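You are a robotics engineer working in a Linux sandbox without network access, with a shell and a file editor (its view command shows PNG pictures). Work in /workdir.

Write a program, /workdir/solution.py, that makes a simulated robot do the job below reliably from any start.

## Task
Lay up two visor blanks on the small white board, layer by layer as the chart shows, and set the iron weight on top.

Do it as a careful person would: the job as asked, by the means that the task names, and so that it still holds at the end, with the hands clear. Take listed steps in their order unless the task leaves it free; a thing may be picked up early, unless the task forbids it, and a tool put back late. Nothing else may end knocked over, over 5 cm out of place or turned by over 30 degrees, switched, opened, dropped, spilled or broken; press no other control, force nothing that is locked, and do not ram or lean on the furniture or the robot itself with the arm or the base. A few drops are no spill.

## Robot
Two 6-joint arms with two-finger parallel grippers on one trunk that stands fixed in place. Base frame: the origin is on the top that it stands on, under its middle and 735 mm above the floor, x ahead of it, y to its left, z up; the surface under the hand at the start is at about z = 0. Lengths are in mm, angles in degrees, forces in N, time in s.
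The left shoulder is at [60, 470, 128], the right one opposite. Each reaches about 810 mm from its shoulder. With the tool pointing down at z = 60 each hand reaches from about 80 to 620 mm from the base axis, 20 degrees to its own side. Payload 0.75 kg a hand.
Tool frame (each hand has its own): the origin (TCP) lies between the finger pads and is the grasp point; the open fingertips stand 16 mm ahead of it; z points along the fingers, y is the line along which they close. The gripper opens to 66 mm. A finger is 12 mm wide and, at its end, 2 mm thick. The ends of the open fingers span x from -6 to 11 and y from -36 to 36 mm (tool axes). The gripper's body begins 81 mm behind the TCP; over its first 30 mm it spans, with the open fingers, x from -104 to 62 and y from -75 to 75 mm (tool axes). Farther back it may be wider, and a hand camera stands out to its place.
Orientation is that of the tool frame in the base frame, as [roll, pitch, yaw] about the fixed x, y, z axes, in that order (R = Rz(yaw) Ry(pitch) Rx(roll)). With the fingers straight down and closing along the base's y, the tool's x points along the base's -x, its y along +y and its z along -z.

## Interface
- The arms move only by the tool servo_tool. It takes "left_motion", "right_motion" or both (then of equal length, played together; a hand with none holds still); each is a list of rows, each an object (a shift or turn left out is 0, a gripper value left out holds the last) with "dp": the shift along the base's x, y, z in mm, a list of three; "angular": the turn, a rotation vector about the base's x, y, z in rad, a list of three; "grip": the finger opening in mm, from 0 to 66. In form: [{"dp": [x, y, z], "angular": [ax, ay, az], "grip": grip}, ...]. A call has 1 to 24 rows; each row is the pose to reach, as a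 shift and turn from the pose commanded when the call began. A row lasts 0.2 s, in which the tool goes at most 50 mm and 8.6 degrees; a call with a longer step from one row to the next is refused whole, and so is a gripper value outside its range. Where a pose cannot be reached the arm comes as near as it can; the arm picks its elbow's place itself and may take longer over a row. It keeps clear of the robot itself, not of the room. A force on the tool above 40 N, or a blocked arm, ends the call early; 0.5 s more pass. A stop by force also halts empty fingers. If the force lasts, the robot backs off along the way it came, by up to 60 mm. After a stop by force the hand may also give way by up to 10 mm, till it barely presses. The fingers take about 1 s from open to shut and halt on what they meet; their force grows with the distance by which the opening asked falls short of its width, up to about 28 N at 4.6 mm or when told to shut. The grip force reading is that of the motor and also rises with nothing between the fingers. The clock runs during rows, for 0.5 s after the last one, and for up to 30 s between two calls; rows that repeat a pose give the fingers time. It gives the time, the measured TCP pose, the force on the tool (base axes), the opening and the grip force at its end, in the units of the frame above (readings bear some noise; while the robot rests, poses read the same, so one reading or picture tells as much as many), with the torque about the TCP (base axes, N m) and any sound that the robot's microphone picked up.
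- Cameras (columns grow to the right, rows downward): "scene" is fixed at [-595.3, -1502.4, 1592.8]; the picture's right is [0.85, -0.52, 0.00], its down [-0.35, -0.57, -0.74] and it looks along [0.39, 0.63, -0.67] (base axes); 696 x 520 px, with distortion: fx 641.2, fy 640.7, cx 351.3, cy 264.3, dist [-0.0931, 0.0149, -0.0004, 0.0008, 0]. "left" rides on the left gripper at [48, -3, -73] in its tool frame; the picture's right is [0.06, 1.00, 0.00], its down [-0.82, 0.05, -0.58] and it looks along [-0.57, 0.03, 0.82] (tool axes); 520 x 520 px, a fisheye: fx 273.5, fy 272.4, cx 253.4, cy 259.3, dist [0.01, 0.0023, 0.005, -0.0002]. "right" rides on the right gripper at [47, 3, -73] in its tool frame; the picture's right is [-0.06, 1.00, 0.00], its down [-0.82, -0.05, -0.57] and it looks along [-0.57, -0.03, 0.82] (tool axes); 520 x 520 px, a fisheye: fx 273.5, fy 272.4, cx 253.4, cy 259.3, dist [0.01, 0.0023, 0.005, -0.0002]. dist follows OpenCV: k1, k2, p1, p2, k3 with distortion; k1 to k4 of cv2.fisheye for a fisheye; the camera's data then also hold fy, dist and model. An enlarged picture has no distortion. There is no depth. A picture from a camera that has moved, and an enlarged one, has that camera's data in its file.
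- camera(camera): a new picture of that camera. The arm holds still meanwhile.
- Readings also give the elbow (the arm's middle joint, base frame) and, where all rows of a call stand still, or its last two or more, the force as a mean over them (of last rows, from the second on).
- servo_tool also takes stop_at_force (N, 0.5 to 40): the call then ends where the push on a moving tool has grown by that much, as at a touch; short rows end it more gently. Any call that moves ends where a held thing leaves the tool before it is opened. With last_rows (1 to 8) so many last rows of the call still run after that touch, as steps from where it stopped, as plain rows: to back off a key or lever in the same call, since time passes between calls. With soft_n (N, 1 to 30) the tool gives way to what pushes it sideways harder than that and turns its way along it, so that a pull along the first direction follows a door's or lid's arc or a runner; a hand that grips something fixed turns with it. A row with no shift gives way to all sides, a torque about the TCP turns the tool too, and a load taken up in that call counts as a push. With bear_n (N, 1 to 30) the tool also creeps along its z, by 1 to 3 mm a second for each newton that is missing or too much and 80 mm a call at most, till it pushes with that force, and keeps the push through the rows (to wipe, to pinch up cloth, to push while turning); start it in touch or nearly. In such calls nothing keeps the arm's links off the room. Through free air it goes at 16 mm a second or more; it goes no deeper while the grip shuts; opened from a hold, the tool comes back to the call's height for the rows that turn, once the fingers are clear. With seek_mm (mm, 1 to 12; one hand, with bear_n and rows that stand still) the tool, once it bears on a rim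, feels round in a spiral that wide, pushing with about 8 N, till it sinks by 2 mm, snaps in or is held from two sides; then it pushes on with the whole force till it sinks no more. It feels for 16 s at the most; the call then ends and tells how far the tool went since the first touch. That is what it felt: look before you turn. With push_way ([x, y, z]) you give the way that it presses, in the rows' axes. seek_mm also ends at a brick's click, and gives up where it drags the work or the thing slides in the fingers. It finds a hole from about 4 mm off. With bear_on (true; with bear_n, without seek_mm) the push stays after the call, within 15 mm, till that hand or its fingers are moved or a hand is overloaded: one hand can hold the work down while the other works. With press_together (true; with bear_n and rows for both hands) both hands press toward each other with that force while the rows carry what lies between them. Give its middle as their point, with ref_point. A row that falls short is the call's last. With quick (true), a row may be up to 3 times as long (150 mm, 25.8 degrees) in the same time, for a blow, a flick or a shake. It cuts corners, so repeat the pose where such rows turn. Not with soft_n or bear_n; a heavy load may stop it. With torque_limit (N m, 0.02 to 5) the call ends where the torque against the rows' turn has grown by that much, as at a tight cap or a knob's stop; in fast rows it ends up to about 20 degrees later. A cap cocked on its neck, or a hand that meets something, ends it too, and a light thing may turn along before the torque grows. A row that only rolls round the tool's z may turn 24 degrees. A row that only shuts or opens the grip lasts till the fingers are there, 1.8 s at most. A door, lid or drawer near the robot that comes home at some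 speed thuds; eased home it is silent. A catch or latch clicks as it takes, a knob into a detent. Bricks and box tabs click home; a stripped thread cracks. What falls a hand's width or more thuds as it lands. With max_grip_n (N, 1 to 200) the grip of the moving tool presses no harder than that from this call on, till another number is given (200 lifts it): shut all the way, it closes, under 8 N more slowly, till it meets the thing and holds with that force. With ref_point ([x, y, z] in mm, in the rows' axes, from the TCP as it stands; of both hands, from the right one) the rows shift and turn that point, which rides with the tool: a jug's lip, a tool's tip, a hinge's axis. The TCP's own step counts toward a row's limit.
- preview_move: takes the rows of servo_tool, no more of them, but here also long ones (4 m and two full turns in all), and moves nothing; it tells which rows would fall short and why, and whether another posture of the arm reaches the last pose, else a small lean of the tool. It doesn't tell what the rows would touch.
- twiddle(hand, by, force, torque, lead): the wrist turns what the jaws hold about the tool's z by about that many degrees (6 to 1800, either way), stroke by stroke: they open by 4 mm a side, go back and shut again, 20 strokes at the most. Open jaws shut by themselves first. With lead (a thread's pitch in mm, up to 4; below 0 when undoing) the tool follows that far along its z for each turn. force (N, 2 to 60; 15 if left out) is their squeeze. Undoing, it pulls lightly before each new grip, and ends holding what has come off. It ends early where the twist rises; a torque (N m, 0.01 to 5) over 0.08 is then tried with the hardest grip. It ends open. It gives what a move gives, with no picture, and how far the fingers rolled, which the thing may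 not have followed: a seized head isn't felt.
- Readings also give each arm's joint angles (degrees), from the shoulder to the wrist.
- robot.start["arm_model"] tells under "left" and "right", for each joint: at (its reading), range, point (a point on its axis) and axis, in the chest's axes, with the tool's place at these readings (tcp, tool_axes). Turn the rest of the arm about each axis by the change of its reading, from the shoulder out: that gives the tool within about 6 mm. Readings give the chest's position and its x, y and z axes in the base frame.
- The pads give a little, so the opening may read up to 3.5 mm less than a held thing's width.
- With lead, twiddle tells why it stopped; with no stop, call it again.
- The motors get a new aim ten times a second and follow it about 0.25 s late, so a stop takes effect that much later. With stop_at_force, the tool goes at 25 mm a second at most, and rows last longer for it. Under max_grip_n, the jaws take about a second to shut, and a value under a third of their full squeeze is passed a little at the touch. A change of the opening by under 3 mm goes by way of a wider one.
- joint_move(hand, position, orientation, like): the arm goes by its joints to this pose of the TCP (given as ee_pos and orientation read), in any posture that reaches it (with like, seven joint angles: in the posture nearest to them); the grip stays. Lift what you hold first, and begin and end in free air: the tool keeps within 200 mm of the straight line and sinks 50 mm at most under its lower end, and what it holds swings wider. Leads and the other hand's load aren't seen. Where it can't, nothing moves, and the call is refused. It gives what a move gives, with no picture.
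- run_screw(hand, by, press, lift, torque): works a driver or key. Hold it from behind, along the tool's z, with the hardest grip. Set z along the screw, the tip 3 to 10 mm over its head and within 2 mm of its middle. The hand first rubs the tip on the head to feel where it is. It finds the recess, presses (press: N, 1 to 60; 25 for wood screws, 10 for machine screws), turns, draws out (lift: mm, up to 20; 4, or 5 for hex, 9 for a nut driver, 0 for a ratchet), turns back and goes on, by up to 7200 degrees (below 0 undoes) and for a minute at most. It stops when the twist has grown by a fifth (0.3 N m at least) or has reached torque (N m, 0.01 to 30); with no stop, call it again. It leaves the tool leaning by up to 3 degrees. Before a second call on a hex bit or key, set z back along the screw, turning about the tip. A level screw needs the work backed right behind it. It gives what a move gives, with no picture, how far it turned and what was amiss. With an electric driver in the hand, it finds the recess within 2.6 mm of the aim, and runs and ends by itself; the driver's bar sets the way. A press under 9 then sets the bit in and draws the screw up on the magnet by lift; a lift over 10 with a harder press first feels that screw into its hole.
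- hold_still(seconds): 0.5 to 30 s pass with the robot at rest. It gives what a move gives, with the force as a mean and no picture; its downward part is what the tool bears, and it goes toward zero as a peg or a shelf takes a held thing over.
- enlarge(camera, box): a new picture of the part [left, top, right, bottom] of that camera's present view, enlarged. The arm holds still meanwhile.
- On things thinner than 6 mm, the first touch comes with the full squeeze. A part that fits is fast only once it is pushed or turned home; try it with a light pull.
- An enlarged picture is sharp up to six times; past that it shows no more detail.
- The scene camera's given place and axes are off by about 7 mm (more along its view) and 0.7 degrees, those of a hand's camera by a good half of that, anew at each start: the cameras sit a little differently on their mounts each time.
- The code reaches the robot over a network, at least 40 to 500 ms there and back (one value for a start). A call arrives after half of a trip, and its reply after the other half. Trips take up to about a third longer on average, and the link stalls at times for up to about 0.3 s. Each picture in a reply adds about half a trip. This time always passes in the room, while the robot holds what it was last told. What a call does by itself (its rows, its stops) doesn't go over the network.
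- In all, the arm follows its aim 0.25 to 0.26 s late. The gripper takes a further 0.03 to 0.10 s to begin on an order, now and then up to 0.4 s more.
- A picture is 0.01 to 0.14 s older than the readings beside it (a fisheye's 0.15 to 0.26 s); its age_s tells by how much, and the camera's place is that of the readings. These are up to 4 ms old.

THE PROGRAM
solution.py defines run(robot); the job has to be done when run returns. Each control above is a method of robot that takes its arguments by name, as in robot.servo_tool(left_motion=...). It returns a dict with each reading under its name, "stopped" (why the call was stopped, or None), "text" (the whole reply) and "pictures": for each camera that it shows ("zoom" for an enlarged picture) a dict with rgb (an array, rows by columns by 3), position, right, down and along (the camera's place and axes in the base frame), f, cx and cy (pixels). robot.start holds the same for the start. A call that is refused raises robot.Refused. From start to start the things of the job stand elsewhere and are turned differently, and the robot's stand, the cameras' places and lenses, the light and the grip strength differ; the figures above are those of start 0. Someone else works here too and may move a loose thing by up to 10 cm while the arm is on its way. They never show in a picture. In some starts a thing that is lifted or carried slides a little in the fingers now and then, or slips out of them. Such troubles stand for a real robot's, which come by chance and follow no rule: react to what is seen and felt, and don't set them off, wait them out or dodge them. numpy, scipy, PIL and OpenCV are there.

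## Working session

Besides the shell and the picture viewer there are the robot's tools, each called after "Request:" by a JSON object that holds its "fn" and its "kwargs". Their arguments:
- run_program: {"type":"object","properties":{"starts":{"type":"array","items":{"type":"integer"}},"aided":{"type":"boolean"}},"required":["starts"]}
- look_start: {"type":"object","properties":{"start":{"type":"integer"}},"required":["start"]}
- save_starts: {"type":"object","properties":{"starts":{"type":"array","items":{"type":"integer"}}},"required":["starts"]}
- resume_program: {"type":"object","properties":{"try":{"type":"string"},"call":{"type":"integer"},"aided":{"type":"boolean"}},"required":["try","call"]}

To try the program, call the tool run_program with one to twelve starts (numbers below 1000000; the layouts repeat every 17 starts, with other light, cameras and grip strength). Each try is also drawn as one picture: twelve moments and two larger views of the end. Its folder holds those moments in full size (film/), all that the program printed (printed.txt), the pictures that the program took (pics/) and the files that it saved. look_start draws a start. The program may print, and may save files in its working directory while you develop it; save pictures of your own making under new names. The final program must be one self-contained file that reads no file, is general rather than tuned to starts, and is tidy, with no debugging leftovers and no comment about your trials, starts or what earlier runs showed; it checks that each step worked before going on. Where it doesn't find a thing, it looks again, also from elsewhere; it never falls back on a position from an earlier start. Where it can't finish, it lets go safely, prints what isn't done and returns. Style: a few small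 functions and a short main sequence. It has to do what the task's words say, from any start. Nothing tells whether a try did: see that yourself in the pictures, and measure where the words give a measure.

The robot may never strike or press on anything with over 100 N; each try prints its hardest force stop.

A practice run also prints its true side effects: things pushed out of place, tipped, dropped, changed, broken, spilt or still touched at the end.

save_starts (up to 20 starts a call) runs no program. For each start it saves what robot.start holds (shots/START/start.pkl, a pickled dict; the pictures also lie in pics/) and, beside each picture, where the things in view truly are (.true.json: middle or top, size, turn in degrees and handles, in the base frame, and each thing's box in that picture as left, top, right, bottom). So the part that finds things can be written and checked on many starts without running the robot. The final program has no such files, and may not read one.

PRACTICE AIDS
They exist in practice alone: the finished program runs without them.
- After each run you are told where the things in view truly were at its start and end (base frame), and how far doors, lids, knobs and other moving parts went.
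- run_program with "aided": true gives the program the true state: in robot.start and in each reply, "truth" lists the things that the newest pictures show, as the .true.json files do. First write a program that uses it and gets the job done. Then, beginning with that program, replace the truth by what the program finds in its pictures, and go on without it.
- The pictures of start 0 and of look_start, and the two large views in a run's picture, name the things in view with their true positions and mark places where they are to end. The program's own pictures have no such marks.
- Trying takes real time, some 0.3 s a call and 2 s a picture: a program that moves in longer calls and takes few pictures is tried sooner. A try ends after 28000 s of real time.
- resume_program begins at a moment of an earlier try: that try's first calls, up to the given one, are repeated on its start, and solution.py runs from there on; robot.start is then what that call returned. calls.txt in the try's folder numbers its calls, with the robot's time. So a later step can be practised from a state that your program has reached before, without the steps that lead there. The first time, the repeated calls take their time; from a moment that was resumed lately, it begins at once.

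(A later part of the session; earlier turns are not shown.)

```bash
cd /workdir && cat src/60_do.py src/70_main.py
```

```text
# ---------------------------------------------------------------- finding again

def fibrous(view, pad):
    """Whether a pad's place is coarse all over; on a sheath that shows it better than its outline does."""
    grain = cv2.blur(np.sqrt(cv2.cornerMinEigenVal(view.colours[..., 0], 5).clip(0)), (13, 13))
    pixels = view.project(apply(pad.pose, [(x, y, 6) for x in (-32, 0, 32) for y in (-16, 16)]))
    return map_coordinates(grain, pixels.T[::-1], order=1).min() > 0.029


def refit(view, thing):
    """Bring a thing's place up to date from a picture; tells whether it was there."""
    if thing.cue == "brown":
        note_fit(view, thing, thing, fibrous(view, thing))
        return fibrous(view, thing)
    fitted, share, _ = trace([view], thing)
    note_fit(view, thing, fitted, share)
    if share > 0.45:
        thing.pose = fitted.pose
    return share > 0.45


def still_there(view, board, held):
    """Whether those edges of the board that neither the stack nor the held thing hides show where they should."""
    (points, *_), clear = match(view, board, 6, [held] + [thing for thing in view.arm.room if thing.laid])
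    note_still(view, board, len(points), clear)
    return len(points) >= 0.5 * clear


def turn_in_hand(view, grip, frame):
    """By how much a pinched sheet, lowered onto a frame, lies askew."""
    starts = [shift(z=4) @ frame @ shift(*grip.tip) @ turn("z", angle) @ inverse(shift(*grip.tip)) for angle in (0, -12, 12, -24, 24)]
    fitted, share, _ = max((trace([view], Thing("sheath", pose), 1.5) for pose in starts), key=lambda found: found[1])
    note_turn(view, fitted, frame, share)
    return wrap(fitted.yaw - heading(frame[:, 0])) if share > 0.6 else 0


def confirm(arm, thing):
    """Look down on the place where a thing should be; tells whether it is there."""
    view = arm.look_at(thing.place, 250)
    return view is not None and refit(view, thing)


def find(arm, thing, heights=(0,)):
    """Seek a thing on these levels: from three sides around its last place, then all over the table."""
    others = [other for other in arm.room if other.kind == thing.kind and other is not thing
              and not (other.laid and other.place[2] < heights[-1] - 4)]        # a covered one can't be taken for it
    views = [arm.look_at(thing.place, 320, 0, lean, way) for lean, way in ((0, 0), (25, 90), (25, -90))]
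    for reach in (170, 620):
        views = [view for view in views if view] + (photograph([arm, arm.other], overview) if reach > 170 else [])
        roughs = [rough for z in heights for rough in search(views, Thing(thing.kind, shift(*thing.place[:2], z)), reach)[:5]
                  if on_table(rough, arm.room) and all(norm((rough.place - other.place)[:2]) > 30 for other in others)]
        traced = [(*trace([view for view in views if steep(view, rough)], rough, slack)[:2], slack) for rough in roughs for slack in (0, 6)]
        fitted, share, _ = max(traced, key=lambda found: found[1] - found[2] / 40, default=(None, 0, 0))
        if share > 0.5:
            note_fit(views[0], thing, fitted, share)
            thing.pose = fitted.pose
            return
    raise Trouble("the %s cannot be found" % thing.kind)


def find_board(arm, board):
    """Find the board again; what has been laid on it has gone along."""
    before = board.pose
    if not confirm(arm, board):
        find(arm, board)
    if lies_at(board, before, 8):               # one picture tells its place less exactly than the survey did
        board.pose = before
    board.pose = min(alike(board.kind, board.pose), key=lambda pose: norm(pose[:3, 0] - before[:3, 0]))
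    for thing in arm.room:
        if thing.laid:
            thing.pose = board.pose @ inverse(before) @ thing.pose
    arm.park()


# ---------------------------------------------------------------- handling

def take(arm, thing, grip, frame, lean):
    """Grip a thing, after a close look at it, and lift it."""
    above, near = pick_path(thing.kind, grip, frame, lean)[:2]
    arm.travel(arm.joints(above), grip=OPEN)
    arm.glide([near])
    frame = inverse(thing.pose) @ frame
    if not refit(arm.look(), thing):
        raise Trouble("the %s has been moved" % thing.kind)
    frame = thing.pose @ frame
    path = pick_path(thing.kind, grip, frame, lean)[2:]
    higher = arm.reach(path.pop(0), grip=grip.width)
    path = [higher @ pose for pose in path]
    if thing.kind == "sheath":                  # the lower finger only ever moves forward, so that the edge stays on it
        arm.reach(path.pop(0))
        note("under", arm)
        arm.glide([path.pop(0)], 1.8)
        arm.glide([path.pop(0)], 1.0, grip=0)
        held = inverse(grip.pose(frame, 90 + overhang(grip)[1])) @ frame
    else:
        note("down", arm)
        held = inverse(arm.pose) @ frame
    force, least = (10, 1.8) if thing.kind == "fibre pad" else (200, EMPTY)
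    arm.grip(0, force)
    note("shut", arm)
    if arm.width < least:
        raise Trouble("the %s was missed" % thing.kind)
    body = thing.parts[0]
    arm.load = np.c_[apply(held, body.rim(np.arange(8) / 8 * len(body.corners))[0]), np.full(8, 5)]
    arm.glide(path, 8)
    note("up", arm)


def lower(arm, thing, holds, frames):
    """Bring the held thing down close to one of these frames, with the first of these grips that allows it.

    Returns that grip and frame, the way back up, and the way on."""
    for grip in holds:
        cost, frame, lean = best_end(arm, place_path, thing.kind, grip, frames)
        if cost < np.inf:
            path, near = place_path(thing.kind, grip, frame, lean), 4 if thing.kind == "sheath" else 1
            arm.travel(arm.joints(path[0]), 30)
            arm.glide(path[1:near + 1], 7)
            return grip, frame, path[near - 1::-1], path[max(near, 2):]
    raise Trouble("the %s cannot be laid down there" % thing.kind)


def let_go(arm, thing, grip, frame, path):
    """Set the lowered thing down and take the hand away."""
    arm.reach(path[0])
    note("set", arm)
    thing.pose, arm.load = frame, arm.load[:0]
    if thing.kind == "sheath":
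        arm.glide([path[1]], 1.5, grip=16)
        arm.glide([path[2]], 3)
    else:
        arm.grip(grip.width)
    arm.glide(path[-1:])


def put(arm, thing, grip, board, layer):
    """Lay the held thing on the board; if the board has moved, or a sheet has turned in the fingers, aim anew first."""
    holds = [grip]
    for tries_left in (2, 1, 0):
        grip, frame, back, onward = lower(arm, thing, holds, alike(thing.kind, goal_of(board, layer)))
        view = arm.look()
        askew = turn_in_hand(view, grip, frame) if thing.kind == "sheath" else 0
        on_board = still_there(view, board, Thing(thing.kind, shift(z=12) @ frame))
        if not tries_left or (on_board and abs(askew) < 7):
            return let_go(arm, thing, grip, frame, onward)
        arm.glide(back, 7)
        holds = [grip.turned(share * askew) for share in (1, 0.5, 0)]
        if not on_board:
            arm.park()
            find_board(arm.other, board)


def back_off(arm, width):
    """Open the hand and draw it back and up."""
    arm.load = arm.load[:0]
    for step in (lambda: arm.grip(max(arm.width, width)), lambda: arm.glide([arm.pose @ shift(z=-20)], 6),
                 lambda: arm.glide([shift(z=50) @ arm.pose], 6)):
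        with contextlib.suppress(Trouble):
            step()


def carry(arm, thing, grip, frame, lean, board, layer):
    """Take a thing and lay it on the board. If that fails, it is put back, or marked to be sought where it was lost."""
    try:
        take(arm, thing, grip, frame, lean)
        put(arm, thing, grip, board, layer)
    except Trouble:
        arm.failed.append(grip)
        if len(arm.load):
            where = thing.put(*apply(arm.pose, arm.load[:, :3]).mean(0)[:2], thing.yaw).pose
            with contextlib.suppress(Trouble):
                arm.play([arm.aim] * 4, 0)
                home = thing.pose
                _, frame, _, onward = lower(arm, thing, [grip], pick_frames(thing))
                let_go(arm, thing, grip, frame, onward)
                where = home
            thing.pose = where
        raise


def push(arm, sheet, path, width, way):
    """Push a sheet by its edge with both fingertips."""
    arm.travel(arm.joints(path[0]), grip=width)
    arm.glide([path[1]])
    higher = arm.reach(path[2])
    note("behind", arm)
    arm.glide([higher @ pose for pose in path[3:5]], 5)
    note("pushed", arm)
    sheet.pose = shift(*way) @ sheet.pose
    arm.glide(path[5:])


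def improve(arms, things, board, layer):
    """Make a move that brings one of these things towards its place; returns the arm, the thing, and whether all went well."""
    goal, room = goal_of(board, layer), arms[0].room
    ground = max((thing for thing in room if thing.laid), key=lambda thing: thing.place[2], default=board)
    if layer[0] == "sheath" and things[0].place[2] > 12:
        move, chosen = push, plan_push(arms, things[0], goal, ground.kind)
    else:
        move, chosen = functools.partial(carry, board=board, layer=layer), plan(arms, things, goal)
        for sheet, place in free_places(things, room):      # a sheet that the chart shields goes along its batten first
            if chosen is None:
                move, chosen = push, plan_push(arms, sheet, place)
    if chosen is None:
        print("No way to move the", layer[0])
        return min(arms, key=lambda arm: norm(arm.shoulder - things[0].place)), things[0], False
    arm, thing = chosen[:2]
    note_plan(*chosen)
    with set_aside(thing, room):
        try:
            move(*chosen)
        except Trouble as trouble:
            print("Trying again:", trouble)
            back_off(arm, grips(thing.kind)[0].width)
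            return arm, thing, False
    if move is push and ground is board:        # the board itself may have given way
        find_board(arm, board)
    return arm, thing, True


def lies_at(thing, goal, within):
    """Whether a thing is within so many mm and degrees of its goal."""
    off = inverse(goal) @ thing.pose
    return norm(off[:2, 3]) < within and (thing.kind == "iron weight" or abs(wrap(heading(off[:, 0]), 180)) < within)


def lay(arms, board, layer):
    """Lay one layer of the chart, and make sure that it lies right."""
    kind = layer[0]
    things = [thing for thing in arms[0].room if thing.kind == kind and not thing.laid]
    within = 15 if kind == "fibre pad" else 10
    for _ in range(14):
        for arm in arms:
            arm.park()
        arm, thing, went_well = improve(arms, things, board, layer)
        goal = goal_of(board, layer)
        if not (went_well and confirm(arm, thing)):
            find(arm, thing, (0, 16, goal[2, 3]))
        note_goal(arm, thing, goal)
        if lies_at(thing, goal, within):
            thing.laid = True
            return
        things, within = [thing], within + 2 * lies_at(thing, goal, 20)     # a near miss is not chased for ever
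    raise Trouble("the %s does not come to lie right" % kind)


# ---------------------------------------------------------------- the job

def run(robot):
    arms, room = set_up(robot)
    left = list(LAYERS)
    try:
        for arm in arms:
            arm.wake()
        survey(arms, room)
        board = next(thing for thing in room if thing.kind == "white board")
        while left:
            lay(arms, board, left[0])
            left.pop(0)
        print("Both blanks are laid up, with the weight on top.")
    except (Trouble, robot.Refused) as trouble:
        print("Stopped: %s. Not laid: %s." % (trouble, ", ".join(layer[0] for layer in left)))
    for arm in arms:
        with contextlib.suppress(Trouble):
            arm.park()
```

```bash
cd /workdir && cat src/10_geom.py src/15_things.py src/20_arm.py
```

```text
import contextlib
import functools
import itertools

import cv2
import numpy as np
from scipy.ndimage import map_coordinates
from scipy.optimize import least_squares
from scipy.spatial.transform import Rotation


class Trouble(Exception):
    """A step did not work out."""


# ---------------------------------------------------------------- poses (4 x 4, mm, degrees)

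def shift(x=0.0, y=0.0, z=0.0):
    pose = np.eye(4)
    pose[:3, 3] = x, y, z
    return pose


def turn(axis, degrees):
    i, j = {"x": (1, 2), "y": (2, 0), "z": (0, 1)}[axis]
    c, s = np.cos(np.radians(degrees)), np.sin(np.radians(degrees))
    pose = np.eye(4)
    pose[[i, i, j, j], [i, j, i, j]] = c, -s, s, c
    return pose


def twist(values):
    """The pose for a shift and a rotation vector, six numbers in all."""
    pose = shift(*values[:3])
    pose[:3, :3] = cv2.Rodrigues(np.radians(values[3:6]))[0]
    return pose


def apply(pose, points):
    return np.asarray(points, float) @ pose[:3, :3].T + pose[:3, 3]


def gap(start, end):
    """Shift (mm) and rotation vector (rad) from one pose to another, in base axes."""
    return end[:3, 3] - start[:3, 3], Rotation.from_matrix(end[:3, :3] @ start[:3, :3].T).as_rotvec()


def heading(vector):
    return np.degrees(np.arctan2(vector[1], vector[0]))


def wrap(angle, period=360):
    return (angle + period / 2) % period - period / 2


def downward(spin):
    """Fingers down, the hand's camera facing that heading."""
    return turn("z", spin) @ turn("y", 180)


def tipped(way, lean):
    """The turn that swings downward fingers out towards a heading."""
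    return turn("z", way) @ turn("y", -lean) @ turn("z", -way)


inverse, norm = np.linalg.inv, np.linalg.norm



# ---------------------------------------------------------------- the things

class Prism:
    """An upright convex solid: its corners anticlockwise, and the heights it spans."""

    def __init__(self, corners, low, high):
        self.corners, self.low, self.high = np.array(corners, float), low, high
        self.sides = np.roll(self.corners, -1, 0) - self.corners
        outward = np.c_[self.sides[:, 1], -self.sides[:, 0]] / norm(self.sides, axis=1)[:, None]
        self.normals = np.vstack([np.c_[outward, np.zeros(len(outward))], [0, 0, 1], [0, 0, -1]])
        self.limits = np.r_[np.sum(outward * self.corners, 1), high, -low]

    def distance(self, points):
        """How far points are from the solid at least, taking it to reach down to the table."""
        return (points @ self.normals[:-1].T - self.limits[:-1]).max(-1)

    def covers(self, eye, points):
        """Whether the line from the eye through each point meets the solid."""
        slope = (points - eye) @ self.normals.T + 1e-12
        reach = (self.limits - self.normals @ eye) / slope
        return np.where(slope < 0, reach, 0).max(1) < np.where(slope > 0, reach, np.inf).min(1)

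    def rim(self, places):
        """Points on the top rim, counted in sides from the first corner, and their outward directions."""
        side = places.astype(int)
        flat = self.corners[side] + self.sides[side] * (places - side)[:, None]
        return np.c_[flat, np.full(len(flat), self.high)], self.normals[side]


def block(length, width, low, high, x=0.0, y=0.0):
    return Prism(np.array([[1, -1], [1, 1], [-1, 1], [-1, -1]]) * [length / 2, width / 2] + [x, y], low, high)


def disc(diameter, low, high):
    angles = np.radians(np.arange(0, 360, 15))
    return Prism(np.c_[np.cos(angles), np.sin(angles)] * diameter / 2, low, high)


# the colour cue that shows each kind of thing, the cue's usual step at its edge, and its shape
KINDS = {
    "white board": ("white", 0.45, [block(210, 150, 0, 16)]),
    "sheath": ("tan", 0.45, [block(140, 100, 1, 1.5)]),
    "fibre pad": ("tan", 0.4, [block(92, 60, 5, 9), block(66, 36, 5, 15)]),
    "blue plate": ("blue", 0.5, [block(180, 100, 0, 3), block(6, 50, 0, 22, 90), block(6, 50, 0, 22, -90)]),
    "red plate": ("red", 0.5, [block(140, 100, 0, 8), block(12, 80, 8, 25, 58), block(12, 80, 8, 25, -58)]),
    "iron weight": ("iron", 0.3, [disc(62, 0, 20), disc(26, 20, 46)]),
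    "chart": ("white", 0.45, [block(420, 32, -1, 0, y=16), block(420, 297, -5, 0, y=148.5)]),
    "batten": (None, 0, [block(180, 11, 0, 8, y=25)]),
    "post": (None, 0, [disc(100, 0, 600)]),
    "arm base": (None, 0, [disc(205, 0, 47), disc(120, 0, 160)]),
    "unseen": (None, 0, [block(2000, 2000, 0, 130), block(500, 2000, 0, 270, x=750)]),
    "wall": (None, 0, [block(3000, 500, 0, 1000, y=250)]),
}


class Thing:
    """A thing in the room; its pose is that of the middle of its underside, x along its length."""

    def __init__(self, kind, pose):
        self.kind, self.pose, self.laid = kind, pose, False
        self.step, self.parts = KINDS[kind][1:]
        self.roughness = 3.0 if kind == "fibre pad" else 1.5

    @property
    def cue(self):
        """On the stack, pads and sheaths differ from each other only in brightness."""
        stacked = {"fibre pad": "brown", "sheath": "light"} if self.place[2] > 12 else {}
        return stacked.get(self.kind, KINDS[self.kind][0])

    @property
    def place(self):
        return self.pose[:3, 3]

    @property
    def yaw(self):
        return heading(self.pose[:, 0])

    @property
    def frame(self):
        """Its pose without any slope."""
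        return shift(*self.place) @ turn("z", self.yaw)

    def put(self, x, y, yaw):
        """The same thing elsewhere, at the same height and slope."""
        return Thing(self.kind, shift(x, y) @ turn("z", yaw - self.yaw) @ shift(*-self.place[:2]) @ self.pose)

    def distance(self, points):
        own = apply(inverse(self.pose), points)
        return np.min([part.distance(own) for part in self.parts], 0)

    def outline(self, eye):
        """Points on its outline as seen from the eye, and their outward directions, in its own axes."""
        eye, found = apply(inverse(self.pose), eye), []
        for part in self.parts:
            counts = np.ceil(norm(part.sides, axis=1) / 9)
            points, ways = part.rim(np.concatenate([side + np.arange(0.5, n) / n for side, n in enumerate(counts)]))
            facing = np.sum((eye - points) * ways, 1) > 0
            points[facing, 2] = part.low
            keep = ~np.any([other.covers(eye, points + ways) for other in self.parts], 0)
            if self.kind == "white board":      # a side face may look like the top or like the table
                keep &= ~facing
            found.append(np.c_[points, ways][keep])
        return np.hsplit(np.vstack(found), 2)


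# ---------------------------------------------------------------- the arms

JOINTS = [0, 1, 3, 4, 5, 6]                     # the six real ones among the seven readings
LOWEST = np.array([-120, -90, 12, -160, 14, -165])
HIGHEST = np.array([120, 64, 168, 160, 120, 165])
UPPER_ARM, FOREARM, WRIST = np.array([60.0, 0.0, 300.0]), 300.0, 199.7
PARKED = np.array([0.0, -30.0, 100.0, 0.0, 100.0, 0.0])
PLAY = np.array([0.14, 1.0, 0.5, 0.2, 0.24, 0.22])    # how far friction lets each joint trail its aim
TOUCH = 12.0                                    # an upward force that the joints' friction does not explain
OPEN, EMPTY = 66.0, 0.7                         # finger openings: the widest, and one with nothing between
BERTH = {"chart": 12, "arm base": 25, "fibre pad": -8}    # more room for what must not be met, less for what gives way
# balls (x, y, z, radius in tool axes) that enclose the hand, and one shut finger
HAND = np.array([[0, y, -96, 23] for y in (-52, -26, 0, 26, 52)]
                + [[48, 0, -78, 24], [-45, 0, -100, 28], [-80, 0, -95, 28], [0, 0, -145, 42], [0, 0, -200, 42]], float)
DIGIT = np.array([[8, 2, 16, 0], [-2, 2, 16, 0], [10, 5, 4, 0], [-6, 5, 4, 0], [12, 9, -3, 0], [-8, 9, -3, 0],
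                  [16, 16, -22, 0], [-14, 16, -22, 0], [-3, 20, -55, 22]], float)


class Arm:
    """One arm. Its poses and joint angles are the true ones: readings plus calibrated offsets."""

    def __init__(self, robot, side, room):
        self.robot, self.side, self.room, self.sign = robot, side, room, 1 if side == "right" else -1
        self.shoulder = np.add(robot.start["arm_model"][side]["point"][1], robot.start["chest position"])
        self.offset, self.other = np.zeros(6), None
        self.note(robot.start)
        self.mount = inverse(self.pose) @ camera_pose(robot.start["pictures"][side])
        self.aim = self.reading.copy()          # what the motors were last told
        self.trail = np.zeros(6)                # how far the joints are thought to trail that aim
        self.load = np.zeros((0, 4))            # balls that stand for a held thing, in tool axes
        self.failed = []                        # grips that have gone wrong

    def wake(self):
        """Make the place where the arm stands its aim."""
        start, side = self.robot.start, self.side
        self.note(self.robot.joint_move(hand=side, position=start[side + "_ee_pos"], orientation=start[side + "_orientation"],
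                                        like=start[side + "_joint angles"]))

    def note(self, reply):
        self.reading = np.array(reply[self.side + "_joint angles"])[JOINTS]
        self.width, self.bearing = reply[self.side + "_grip_width"], reply[self.side + "_wrist_force"][2]

    @property
    def q(self):
        return self.reading + self.offset

    @property
    def pose(self):
        return self.tool(self.q)

    def elbow(self, q):
        return shift(*self.shoulder) @ turn("z", self.sign * q[0]) @ turn("y", q[1]) @ shift(*UPPER_ARM) @ turn("y", q[2])

    def tool(self, q):
        wrist = turn("z", self.sign * q[3]) @ turn("y", q[4]) @ turn("z", self.sign * q[5])
        return self.elbow(q) @ shift(z=FOREARM) @ wrist @ shift(z=WRIST)

    def joints(self, pose, spare=0):
        """Joint angles for a tool pose, or None where it is out of reach."""
        to_wrist = apply(pose, [0, 0, -WRIST]) - self.shoulder
        far, upper = norm(to_wrist), norm(UPPER_ARM)
        if not 120 < far < upper + FOREARM - 10 + 2 * spare:
            return None
        kink = np.arctan2(UPPER_ARM[0], UPPER_ARM[2])
        bend = np.arccos((far ** 2 - upper ** 2 - FOREARM ** 2) / (2 * upper * FOREARM)) + kink
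        dip = np.arccos(to_wrist[2] / far) - np.arccos((far ** 2 + upper ** 2 - FOREARM ** 2) / (2 * upper * far)) - kink
        q = [self.sign * heading(to_wrist), np.degrees(dip), np.degrees(bend)]
        rest = self.elbow(q)[:3, :3].T @ pose[:3, :3]
        q = np.r_[q, self.sign * heading(rest[:, 2]), np.degrees(np.arccos(np.clip(rest[2, 2], -1, 1))),
                  self.sign * heading([-rest[2, 0], rest[2, 1]])]
        return q if np.all((LOWEST - spare < q) & (q < HIGHEST + spare)) else None

    def balls(self, q, width, working=False):
        """Middles and radii of balls round the forearm, the hand and its load; fingers at work may come close."""
        digit = DIGIT + [0, width / 2, 0, -5 * working]
        hand = np.vstack([HAND, digit, digit * [1, -1, 1, 1], self.load[:0 if working else None]])
        forearm = apply(self.elbow(q), np.outer(np.linspace(0, FOREARM, 7), [0, 0, 1]))
        return np.vstack([apply(self.tool(q), hand[:, :3]), forearm]), np.r_[hand[:, 3], 80, np.full(6, 42)]

    def clearance(self, postures, width, working=False):
        """How near each ball comes to the table, the things and the other arm in these postures."""
        middles, radii = (np.array(part) for part in zip(*(self.balls(q, width, working) for q in postures)))
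        others, sizes = self.other.balls(self.other.q, self.other.width)
        gaps = [middles[..., 2], (norm(middles[..., None, :] - others, axis=-1) - sizes - 20).min(-1)]
        gaps += [thing.distance(middles) - BERTH.get(thing.kind, 0) for thing in self.room]
        return (np.min(gaps, 0) - radii).min(0)

    def rate(self, poses, width, working=False):
        """The cost of taking these poses in turn: near a joint's end or an obstacle it is high."""
        postures = [self.joints(pose) for pose in poses]
        if any(q is None for q in postures) or np.abs(np.diff(postures, axis=0)).max(initial=0) > 50:
            return np.inf
        spare = np.minimum(postures - LOWEST, HIGHEST - postures).min(0)
        room = self.clearance(postures, width, working)
        if room.min() < 0:
            return np.inf
        return np.sum((15 - spare).clip(0)) + np.sum((20 - room).clip(0) ** 2) / 25 + 20 * max(4 - room.min(), 0)

    def play(self, aims, grip=None, **options):
        """Send motor aims as rows."""
        for first in range(0, len(aims), 24):
            batch, start = aims[first:first + 24], self.tool(self.aim)
            rows = [dict(zip(("dp", "angular"), (part.tolist() for part in gap(start, self.tool(q))))) for q in batch]
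            if grip is not None:
                for row, width in zip(rows, np.broadcast_to(grip, len(aims))[first:]):
                    row["grip"] = float(width)
            try:
                reply = self.robot.servo_tool(**{self.side + "_motion": rows}, **options)
            except self.robot.Refused as refusal:
                raise Trouble(str(refusal)) from refusal
            self.note(reply)
            for aim in batch:
                self.aim, self.trail = aim, np.clip(self.trail + aim - self.aim, -PLAY, PLAY)
            if reply["stopped"] or "out of reach" in reply["text"]:
                self.aim, self.trail = self.reading.copy(), np.zeros(6)
                raise Trouble(reply["stopped"] or "the %s arm fell short" % self.side)
            if len(self.load) and self.width < EMPTY:
                raise Trouble("the %s hand holds nothing" % self.side)

    def follow(self, postures, grip=None):
        """Pass through these postures, with the aim leading each joint by its friction."""
        aims, aim, trail = [], self.aim, self.trail
        for step in np.diff([self.q, *postures], axis=0):
            lead = np.clip(trail + PLAY * step / 0.2, -PLAY, PLAY)
            aim, trail = aim + step + lead - trail, lead
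            aims.append(aim)
        self.play(aims, grip)

    def glide(self, poses, pace=10.0, grip=None):
        """Move the tool along straight lines through these poses, pace mm a row."""
        postures = []
        for start, end in zip([self.pose, *poses], poses):
            move, spin = gap(start, end)
            count = int(max(norm(move), 5.5 * np.degrees(norm(spin))) / pace) + 1
            for part in np.linspace(0, 1, count + 1)[1:]:
                pose = twist([0, 0, 0, *np.degrees(spin) * part]) @ start
                pose[:3, 3] = start[:3, 3] + part * move
                postures.append(self.joints(pose, 3))
        if any(q is None for q in postures):
            raise Trouble("the %s arm cannot reach there" % self.side)
        self.follow(postures, None if grip is None else np.linspace(self.width, grip, len(postures) + 1)[1:].clip(0, OPEN))

    def reach(self, pose, pace=4.0, grip=None):
        """Glide to a pose, and correct what is left of the way; returns the shift by which it had to stay higher."""
        higher = shift()
        for _ in range(5):
            self.glide([higher @ pose], pace, grip)
            move, spin = gap(self.pose, higher @ pose)
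            if self.bearing > TOUCH:
                higher[2, 3] += max(1.5 - move[2], 0)
            elif norm(move) < 1.3 and np.degrees(norm(spin)) < 1.3:
                break
            grip = None
        return higher

    def grip(self, width, force=200):
        """Open or shut the fingers till they rest. With no lead in the aim, friction holds the joints both ways."""
        for _ in range(4):
            before = self.width
            self.play([self.aim - self.trail] * 4, width, max_grip_n=force)
            if min(abs(self.width - before), abs(self.width - width)) < 2:
                break

    def steps(self, start, end, pace):
        """Postures from one to another by the joints, easing in and out, about pace mm apart."""
        poses = [self.tool(q) for q in np.linspace(start, end, 7)]
        moves = [gap(a, b) for a, b in zip(poses, poses[1:])]
        length = 6 * max(max(norm(move), 5.5 * np.degrees(norm(spin))) for move, spin in moves)
        part = np.linspace(0, 1, int(1.25 * max(length, 3 * np.abs(end - start).max()) / pace) + 3)[1:]
        return start + np.outer(0.5 * part + 0.5 * (3 - 2 * part) * part ** 2, end - start)

    def travel(self, goal, pace=40.0, grip=None):
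        """Go through free air to a posture, by a detour where the direct way is not clear."""
        if goal is None:
            raise Trouble("the %s arm cannot reach there" % self.side)
        width, dice = max(self.width, grip or 0), np.random.default_rng(0)
        at_ends = self.clearance([self.q, goal], width)
        for spread in np.linspace(0, 1, 400):
            share = 0.5 + min(4 * spread, 1) * dice.uniform(-0.5, 0.5, 6)
            via = np.clip(self.q + share * (goal - self.q) + spread * dice.normal([0, -20, -10, 0, 20, 0], [20, 25, 25, 0, 10, 0]), LOWEST, HIGHEST)
            way = np.vstack([np.linspace(self.q, via, 12), np.linspace(via, goal, 12)])
            if np.all(self.clearance(way, width) > np.minimum(30 - 18 * spread ** 2, at_ends - 3)):
                break
        else:
            raise Trouble("the %s arm finds no clear way" % self.side)
        stops = [self.aim] + ([via - self.offset] if spread else []) + [goal - self.offset]
        self.play(np.vstack([self.steps(a, b, pace) for a, b in zip(stops, stops[1:])]), grip)

    def park(self):
        if np.abs(self.q - PARKED).max() > 8:
            self.travel(PARKED)

    def look(self):
        return View(self, self.robot.camera(camera=self.side)["pictures"][self.side])

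    def look_at(self, target, distance, spin=0, lean=0, way=0):
        """Take a picture of a point, from as near to the wished side and turn as the arm can get, if at all."""
        out, choices = heading(target - self.shoulder), []
        for more, swing, farther in itertools.product((0, -12, 12, 25, 40), (0, 45, -45, 90, -90), (0, 60, -50)):
            pose = shift(*target) @ tipped(out, more) @ tipped(out + way, lean) @ downward(out + spin + swing)
            pose = pose @ shift(0.1 * distance, 0, -distance - farther) @ shift(*-self.mount[:3, 3])
            choices.append((self.rate([pose], OPEN) + abs(more) + abs(swing) / 2 + abs(farther) / 2, pose))
        cost, pose = min(choices, key=lambda choice: choice[0])
        with contextlib.suppress(Trouble):
            self.travel(self.joints(pose) if cost < np.inf else None, grip=OPEN)
            return self.look()
```

```bash
cd /workdir && cat src/30_see.py src/40_survey.py
```

```text
# ---------------------------------------------------------------- seeing

# one open finger as the hand camera sees it: its back, the two corners of its tip, its gripping face
FINGER = np.array([[16.1, 49.4, -22.0], [8.4, 33.1, 16.0], [-1.9, 33.1, 16.0], [-22.1, 38.3, -45.0]])
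# colour cues, from the logarithms of red, green and blue
CUES = {"white": lambda *rgb: np.min(rgb, 0), "iron": lambda *rgb: np.maximum(-np.max(rgb, 0) - 0.4 * np.ptp(rgb, axis=0), -0.15),
        "tan": lambda r, g, b: g - b, "brown": lambda r, g, b: np.minimum(g - b, 0.4 - r).clip(0, 0.45),
        "light": lambda r, g, b: np.minimum(g - b, r + 0.25).clip(0),
        "blue": lambda r, g, b: b - r, "red": lambda r, g, b: r - 2 * g + b}


def camera_pose(picture):
    pose = shift(*picture["position"])
    pose[:3, :3] = Rotation.from_matrix(np.c_[picture["right"], picture["down"], picture["along"]]).as_matrix()
    return pose


class View:
    """A hand camera's picture with the joint readings that belong to it."""

    def __init__(self, arm, picture):
        self.arm, self.lens, self.reading, self.width = arm, picture, arm.reading.copy(), arm.width
        self.colours, self.cues = np.log(cv2.GaussianBlur(picture["rgb"].astype(np.float32), (0, 0), 0.8) + 4), {}

    @property
    def tool(self):
        return self.arm.tool(self.reading + self.arm.offset)

    @property
    def pose(self):
        return self.tool @ self.arm.mount

    def project(self, points, camera=None):
        x, y, z = apply(inverse(self.pose if camera is None else camera), points).T
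        radial = np.hypot(x, y) + 1e-9
        angle = np.arctan2(radial, z)
        scale = angle * np.polyval([*self.lens["dist"][3::-1], 1], np.minimum(angle, 1.5) ** 2) / radial
        return np.stack([self.lens["f"] * scale * x + self.lens["cx"], self.lens["fy"] * scale * y + self.lens["cy"]], -1)

    def across(self, points, along, outward, camera=None):
        """Where points on an edge show, and the unit direction there that crosses the edge outward."""
        pixels = self.project(points, camera)
        normal = (self.project(points + along, camera) - pixels) @ [[0, -1], [1, 0]]
        normal *= np.sign(np.sum((self.project(points + outward, camera) - pixels) * normal, 1))[:, None]
        return pixels, normal / (norm(normal, axis=1)[:, None] + 1e-12)

    def misfit(self, points, pixels, normal, camera=None):
        return np.sum((self.project(points, camera) - pixels) * normal, 1)

    def hidden(self):
        """Where the fingers, the hand or the rim of the lens are in the way."""
        lens = self.lens
        rim, fingers = np.ones(lens["rgb"].shape[:2], np.uint8), np.zeros(lens["rgb"].shape[:2], np.uint8)
        cv2.circle(rim, (int(lens["cx"]), int(lens["cy"])), int(1.06 * lens["f"]), 0, -1)
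        rim[int(lens["cy"] + 0.6 * lens["f"]):] = 1
        for side in (1, -1):
            shape = (FINGER - [0, (OPEN - self.width) / 2, 0]) * [1, side, 1]
            edge = self.project(np.vstack([np.linspace(a, b, 6) for a, b in zip(shape, shape[1:])]), self.arm.mount)
            beyond = lens["cx"] + 400 * side
            cv2.fillPoly(fingers, [np.vstack([[beyond, edge[0, 1]], edge, [edge[-1, 0], 600], [beyond, 600]]).astype(np.int32)], 1)
        return rim | cv2.dilate(fingers, np.ones((11, 11), np.uint8))

    def cue(self, name):
        """A colour cue, counted from the grey of the table, NaN where it is hidden."""
        if name not in self.cues:
            colours = np.where(self.hidden()[..., None], np.nan, self.colours)
            sample = colours[::8, ::8].reshape(-1, 3)
            sample = sample[np.isfinite(sample[:, 0])]
            grey = np.argsort(np.ptp(sample, axis=1))[:len(sample) // 3]
            self.cues[name] = CUES[name](*(colours - np.median(sample[grey], 0)).transpose(2, 0, 1)).astype(np.float32)
        return self.cues[name]


def from_above(views, cue, x, y, height):
    """A cue on a level grid, blended from the pictures; the near and steep ones count most."""
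    total = weights = 0
    points = np.stack([x, y, np.full(x.shape, height)], -1)
    for view in views:
        pixels = view.project(points.reshape(-1, 3)).astype(np.float32).reshape(*x.shape, 2)
        values = cv2.remap(view.cue(cue), pixels, None, cv2.INTER_LINEAR, borderValue=np.nan)
        ray = view.pose[:3, 3] - points
        weight = np.isfinite(values) * ray[..., 2].clip(0) ** 6 / norm(ray, axis=-1) ** 8
        total, weights = total + weight * np.nan_to_num(values), weights + weight
    return total / np.where(weights > 0, weights, np.nan)


def search(views, like, reach, yaws=range(0, 180, 5), cell=4.0, blur=8):
    """Places within reach of a thing where the pictures show its outline, the best first."""
    body = like.parts[0]
    points, ways = body.rim(np.arange(0.5, 28) / 28 * len(body.corners))
    probes = np.vstack([points - blur * ways, points + blur * ways, points[7:14] * [1, 0, 1]]) - [0, 0, (body.high - body.low) / 2]
    border, cells = int(norm(probes, axis=1).max() / cell) + 2, 2 * int(reach / cell) + 1
    axis = (np.arange(cells + 2 * border) - (cells // 2 + border)) * cell
    x, y = np.meshgrid(like.place[0] + axis, like.place[1] + axis, indexing="ij")
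    level = functools.cache(lambda k: from_above(views, like.cue, x, y, k * cell).astype(np.float32))
    scores = []
    for yaw in yaws:
        spots = np.round(apply(like.put(0, 0, yaw).pose, probes) / cell).astype(int) + [border, border, 0]
        inner, outer, middle = np.split(np.array([level(k)[i:i + cells, j:j + cells] for i, j, k in spots]), [28, 56])
        sides = np.nan_to_num(np.clip((inner - outer) / like.step, -1, 1), nan=0.35).reshape(4, -1, cells, cells).mean(1)
        if like.kind == "chart":                # only a strip along its foot is sought
            sides = sides[[0, 2, 3]]
        if like.cue in ("iron", "blue", "red"):     # one side may be lost in shadow or glare
            sides = np.sort(sides, 0)[1:]
        if (like.kind, like.cue) == ("sheath", "tan"):      # two pads in a row have its outline, but a gap between them
            sides[0] = np.fmin(sides[0], 1.6 - (np.fmax.reduce(middle) - np.fmin.reduce(middle)) / like.step)
        scores.append((sides.mean(0) + sides.min(0)) / 2)
    best, found = cv2.blur(np.max(scores, 0), (3, 3)), []
    while best.max() > 0.5:
        i, j = np.unravel_index(best.argmax(), best.shape)
        found.append(like.put(x[i + border, 0], y[0, j + border], yaws[np.argmax([score[i, j] for score in scores])]))
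        found[-1].score = best.max()
        cv2.circle(best, (int(j), int(i)), int(0.8 * np.ptp(body.corners, axis=0).min() / cell), 0, -1)
    return found


def edges(image, pixels, across, span, least):
    """From each pixel, look across the outline for the place where the image steps down."""
    offsets = np.arange(-span - 2, span + 2.1, 0.5)
    line = pixels[:, None] + offsets[:, None] * across[:, None]
    values = map_coordinates(image, [line[..., 1], line[..., 0]], order=1, cval=np.nan)
    steps = np.nan_to_num(values[:, :-4] - values[:, 4:])
    best = np.argmax(steps * (1 - 0.4 * (offsets[2:-2] / span) ** 2), 1).clip(1, steps.shape[1] - 2)
    before, peak, after = (steps[np.arange(len(pixels)), best + d] for d in (-1, 0, 1))
    fine = np.clip((before - after) / np.minimum(before - 2 * peak + after, -1e-6), -2, 2) / 4
    clear = np.isfinite(values[:, len(offsets) // 2])
    return pixels + (offsets[best + 2] + fine)[:, None] * across, clear, clear & (peak > least)


def match(view, thing, span, screens=()):
    """Pair points of a thing's outline with edges in the picture; also tells how many points were in plain sight."""
    camera = view.pose
    points, ways = thing.outline(camera[:3, 3])
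    places, outward = apply(thing.pose, points), ways @ thing.pose[:3, :3].T
    pixels, normal = view.across(places, np.cross(thing.pose[:3, 2], outward), outward)
    scale = np.clip(300 / norm(places - camera[:3, 3], axis=1), 1, 4)[:, None]      # near edges look coarser
    pixels, clear, good = edges(view.cue(thing.cue), pixels, normal * scale, span, 0.25 * thing.step)
    if view.width < 5:                          # a held sheet hides what is near the fingers
        clear &= norm(places - view.tool[:3, 3], axis=1) > 60
    for screen in screens:
        own = apply(inverse(screen.pose), np.vstack([camera[:3, 3], places]))
        clear &= ~np.any([part.covers(own[0], own[1:]) for part in screen.parts], 0)
    return tuple(part[good & clear] for part in (points, pixels, normal / scale)), clear.sum()


def trace(views, thing, slack=0.0):
    """Fit a thing's outline to the pictures' edges; slack is how far its slope may be off, in degrees.

    Returns the fitted thing, the share of the outline that fits, and the sightings (view, matched edges)."""
    fitted, change, spread = thing, np.zeros(6), np.array([20, 20, 3 * slack, slack, slack, 10]) + 0.01
    for span in (14, 8, 4, 3):
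        matched = [match(view, fitted, span) for view in views]
        seen = [(view, matches) for view, (matches, _) in zip(views, matched)]
        fit = least_squares(lambda c: np.r_[misfits(thing.pose @ twist(c), seen), c / spread],
                            change, loss="cauchy", f_scale=max(span / 4, 0.8), x_scale=spread, xtol=1e-4)
        fitted, change = Thing(thing.kind, thing.pose @ twist(fit.x)), fit.x
    return fitted, np.sum(np.abs(fit.fun[:-6]) < thing.roughness) / max(sum(count for _, count in matched), 10), seen


def misfits(pose, seen):
    return np.concatenate([view.misfit(apply(pose, points), *rest) for view, (points, *rest) in seen] + [[]])


def fit_mount(arm, views):
    """Find where the camera really sits on the hand, from the open fingers in the mean of many pictures."""
    image, view = -np.log(np.mean([np.exp(view.colours.max(2)) for view in views], 0)), views[0]
    ends = [(shape[i], shape[i + 1], side) for side in (1, -1) for shape in [FINGER * [1, side, 1]] for i in range(3)]
    points = np.vstack([np.linspace(a, b, 14)[2:-2] for a, b, _ in ends])
    along = np.repeat([(b - a) / norm(b - a) for a, b, _ in ends], 10, axis=0)
    outward = 0.05 * (points - np.repeat([[5, 43 * side, -5] for _, _, side in ends], 10, axis=0))
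    change = np.zeros(3)
    for span in (40, 25, 12, 5, 3):
        pixels, normal = view.across(points, along, outward, shift(*change) @ arm.mount)
        pixels, _, good = edges(image, pixels, normal, span, 0.1)
        fit = least_squares(lambda c: np.r_[view.misfit(points, pixels, normal, shift(*c) @ arm.mount)[good], c / 5],
                            change, loss="cauchy", f_scale=max(span / 5, 0.8))
        change = fit.x
    arm.mount = shift(*change) @ arm.mount
    return view, (points[good], pixels[good], normal[good])


# ---------------------------------------------------------------- the survey

NEEDED = {"white board": 1, "sheath": 4, "fibre pad": 4, "blue plate": 1, "red plate": 1, "iron weight": 1, "chart": 1}
CRISP = ("white board", "sheath", "blue plate", "red plate")    # their edges are sharp enough to calibrate on
# where the left hand looks (the right one at the mirror image): x, y, z, distance, spin, lean
SIGHTS = [(400, 250, 0, 390, 30, 0), (400, 430, 0, 390, -30, 0), (190, 470, 0, 370, 10, 0), (170, 250, 0, 390, 60, 0), (70, 200, 0, 380, 60, 0),
          (230, 70, 0, 400, -30, 15), (250, -60, 0, 420, 20, 30), (560, 60, 100, 400, 0, 60), (410, 0, 0, 360, 40, 25)]


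def on_table(thing, room):
    """Whether a thing's place is clear of the robot and the walls, and not inside the board."""
    least = {"wall": 15, "post": 15, "arm base": 15, "white board": -10}
    return thing.place[0] > 30 and all(other.distance(thing.place) > least.get(other.kind, -99) for other in room if other.kind != thing.kind)


def candidates(views, kind, middle, reach):
    """Whatever looks like this kind of thing in the pictures, the likeliest first."""
    if kind == "chart":
        feet = search(views, Thing(kind, shift(*middle)), reach, range(-120, -59, 2), 5.0, 14)
        return [Thing(kind, foot.pose @ shift(y=-5) @ turn("x", 63)) for foot in feet if foot.place[0] > 300]
    like = Thing(kind, shift(*middle, 5 * (kind == "sheath")))
    return [thing for thing in search(views, like, reach, [0] if kind == "iron weight" else range(0, 180, 5))
            if on_table(thing, views[0].arm.room)]


def likeliest(views, kinds):
    return [thing for kind in kinds for thing in candidates(views, kind, (350, 0), 620)[:NEEDED[kind]]]


def steep(view, thing):
    return norm(thing.place - view.pose[:3, 3]) < 1.6 * view.pose[2, 3]


def gather(views):
    """The crisp things that the pictures show one by one, each with its sightings (view, matched edges)."""
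    seen = {}
    for view, kind in itertools.product(views, CRISP):
        for rough in candidates([view], kind, apply(view.pose, [0, -170, 250])[:2], 300):
            same = [thing for thing in seen if thing.kind == kind and norm(thing.place - rough.place) < 65]
            if same:
                rough = rough.put(*rough.place[:2], same[0].yaw + wrap(rough.yaw - same[0].yaw, 180))
            _, share, sighting = trace([view], rough, 8 if kind == "sheath" else 4)
            if share > 0.65 and steep(view, rough):
                seen.setdefault(same[0] if same else rough, []).extend(sighting)
    return seen


def sightings(views, thing):
    traced = [trace([view], thing, 3 if thing.kind == "sheath" else 0.7) for view in views if steep(view, thing)]
    return [sighting[0] for _, share, sighting in traced if share > 0.65]


def adjust(arms, seen, fingers):
    """Fit the joint offsets, the camera mounts and the things' poses to all sightings; returns the share that fits."""
    starts = [(arm.offset, arm.mount) for arm in arms], [thing.pose for thing in seen]
    spread = np.concatenate([[1.2, 1.2, 1.2, 4, 1.2, 4, 4, 4, 4, 0.3, 0.3, 0.3]] * len(arms)
                            + [[99, 99, 5, 9, 9, 99] if thing.kind == "sheath" else [99, 99, 0, 0, 0, 99] for thing in seen])

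    def misfit(free):
        values = np.zeros(len(spread))
        values[spread > 0] = free
        values = iter(values.reshape(-1, 6))
        for arm, (offset, mount) in zip(arms, starts[0]):
            arm.offset, arm.mount = offset + next(values), mount @ twist(next(values))
        for thing, pose in zip(seen, starts[1]):
            thing.pose = pose @ twist(next(values))
        return np.concatenate([misfits(thing.pose, seen[thing]) for thing in seen]
                              + [view.misfit(*matches, view.arm.mount) for view, matches in fingers] + [free / spread[spread > 0]])

    free = np.zeros(np.sum(spread > 0))
    for loss, scale in (("soft_l1", 4), ("cauchy", 1)):
        free = least_squares(misfit, free, loss=loss, f_scale=scale, ftol=1e-3).x
    return np.mean(np.abs(misfit(free)) < 2)


def photograph(arms, sights):
    """Let one arm after the other look at its sights, and park it."""
    views = []
    for arm in arms:
        arm.other.park()
        views += [arm.look_at(np.array(sight[:3], float), *sight[3:]) for sight in sights(arm)]
    arms[-1].park()
    return [view for view in views if view]


def overview(arm, dx=0, dy=0):
    return [(x + dx, -arm.sign * (y + dy), z, far, arm.sign * spin, lean) for x, y, z, far, spin, lean in SIGHTS]


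def close_sights(arm, things):
    """Near views, from different sides, of the things that this arm can calibrate itself on."""
    sights = []
    for thing in things:
        if thing.kind == "white board":
            sights += [(*thing.place, 250, arm.sign * spin, lean, arm.sign * way) for spin, lean, way in ((70, 30, 70), (-70, 30, -70), (0, 0, 0))]
        elif thing.place[1] * arm.sign < 0:
            sights.append((*thing.place, 200, 80 * (-1) ** len(sights), 25, 130 * (-1) ** (len(sights) // 2)))
    return sights


def survey(arms, room):
    """Find all things, and learn from them how far the joints and cameras are off their readings."""
    for dx, dy in ((0, 0), (-30, -50), (50, 30)):
        room[:] = [fixed for fixed in room if fixed.cue is None] + [Thing("unseen", shift())]
        views = photograph(arms, lambda arm: overview(arm, dx, dy))
        room.pop()
        fingers = [fit_mount(arm, [view for view in views if view.arm is arm]) for arm in arms]
        adjust(arms, gather(views), fingers)
        things = likeliest(views, NEEDED)
        if len(things) < sum(NEEDED.values()):
            continue
        room += things
        room[0].pose[1, 3] = max(room[0].place[1], max(thing.place[1] for thing in things) + 220)
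        crisp = [thing for thing in things if thing.kind in CRISP]
        views += photograph(arms[::-1], lambda arm: close_sights(arm, crisp))
        seen = {thing: sightings(views, thing) for thing in crisp}
        if adjust(arms, seen, fingers) > 0.7 and all(seen.values()):
            others = likeliest(views, [kind for kind in NEEDED if kind not in CRISP])
            room[-len(things):] = crisp + others
            if len(crisp + others) == len(things):
                room += [Thing("batten", pick_frames(thing)[0]) for thing in crisp if thing.kind == "sheath"]
                return
    raise Trouble("not all things were found")


def set_up(robot):
    """The two arms, and the room that they know of before they have looked."""
    room = []
    arms = [Arm(robot, side, room) for side in ("left", "right")]
    arms[0].other, arms[1].other = arms[::-1]
    room += [Thing("wall", shift(y=arms[0].shoulder[1] + 115)), Thing("wall", shift(x=740) @ turn("z", -90)), Thing("post", shift())]
    room += [Thing("arm base", shift(*arm.shoulder[:2])) for arm in arms]
    return arms, room
```

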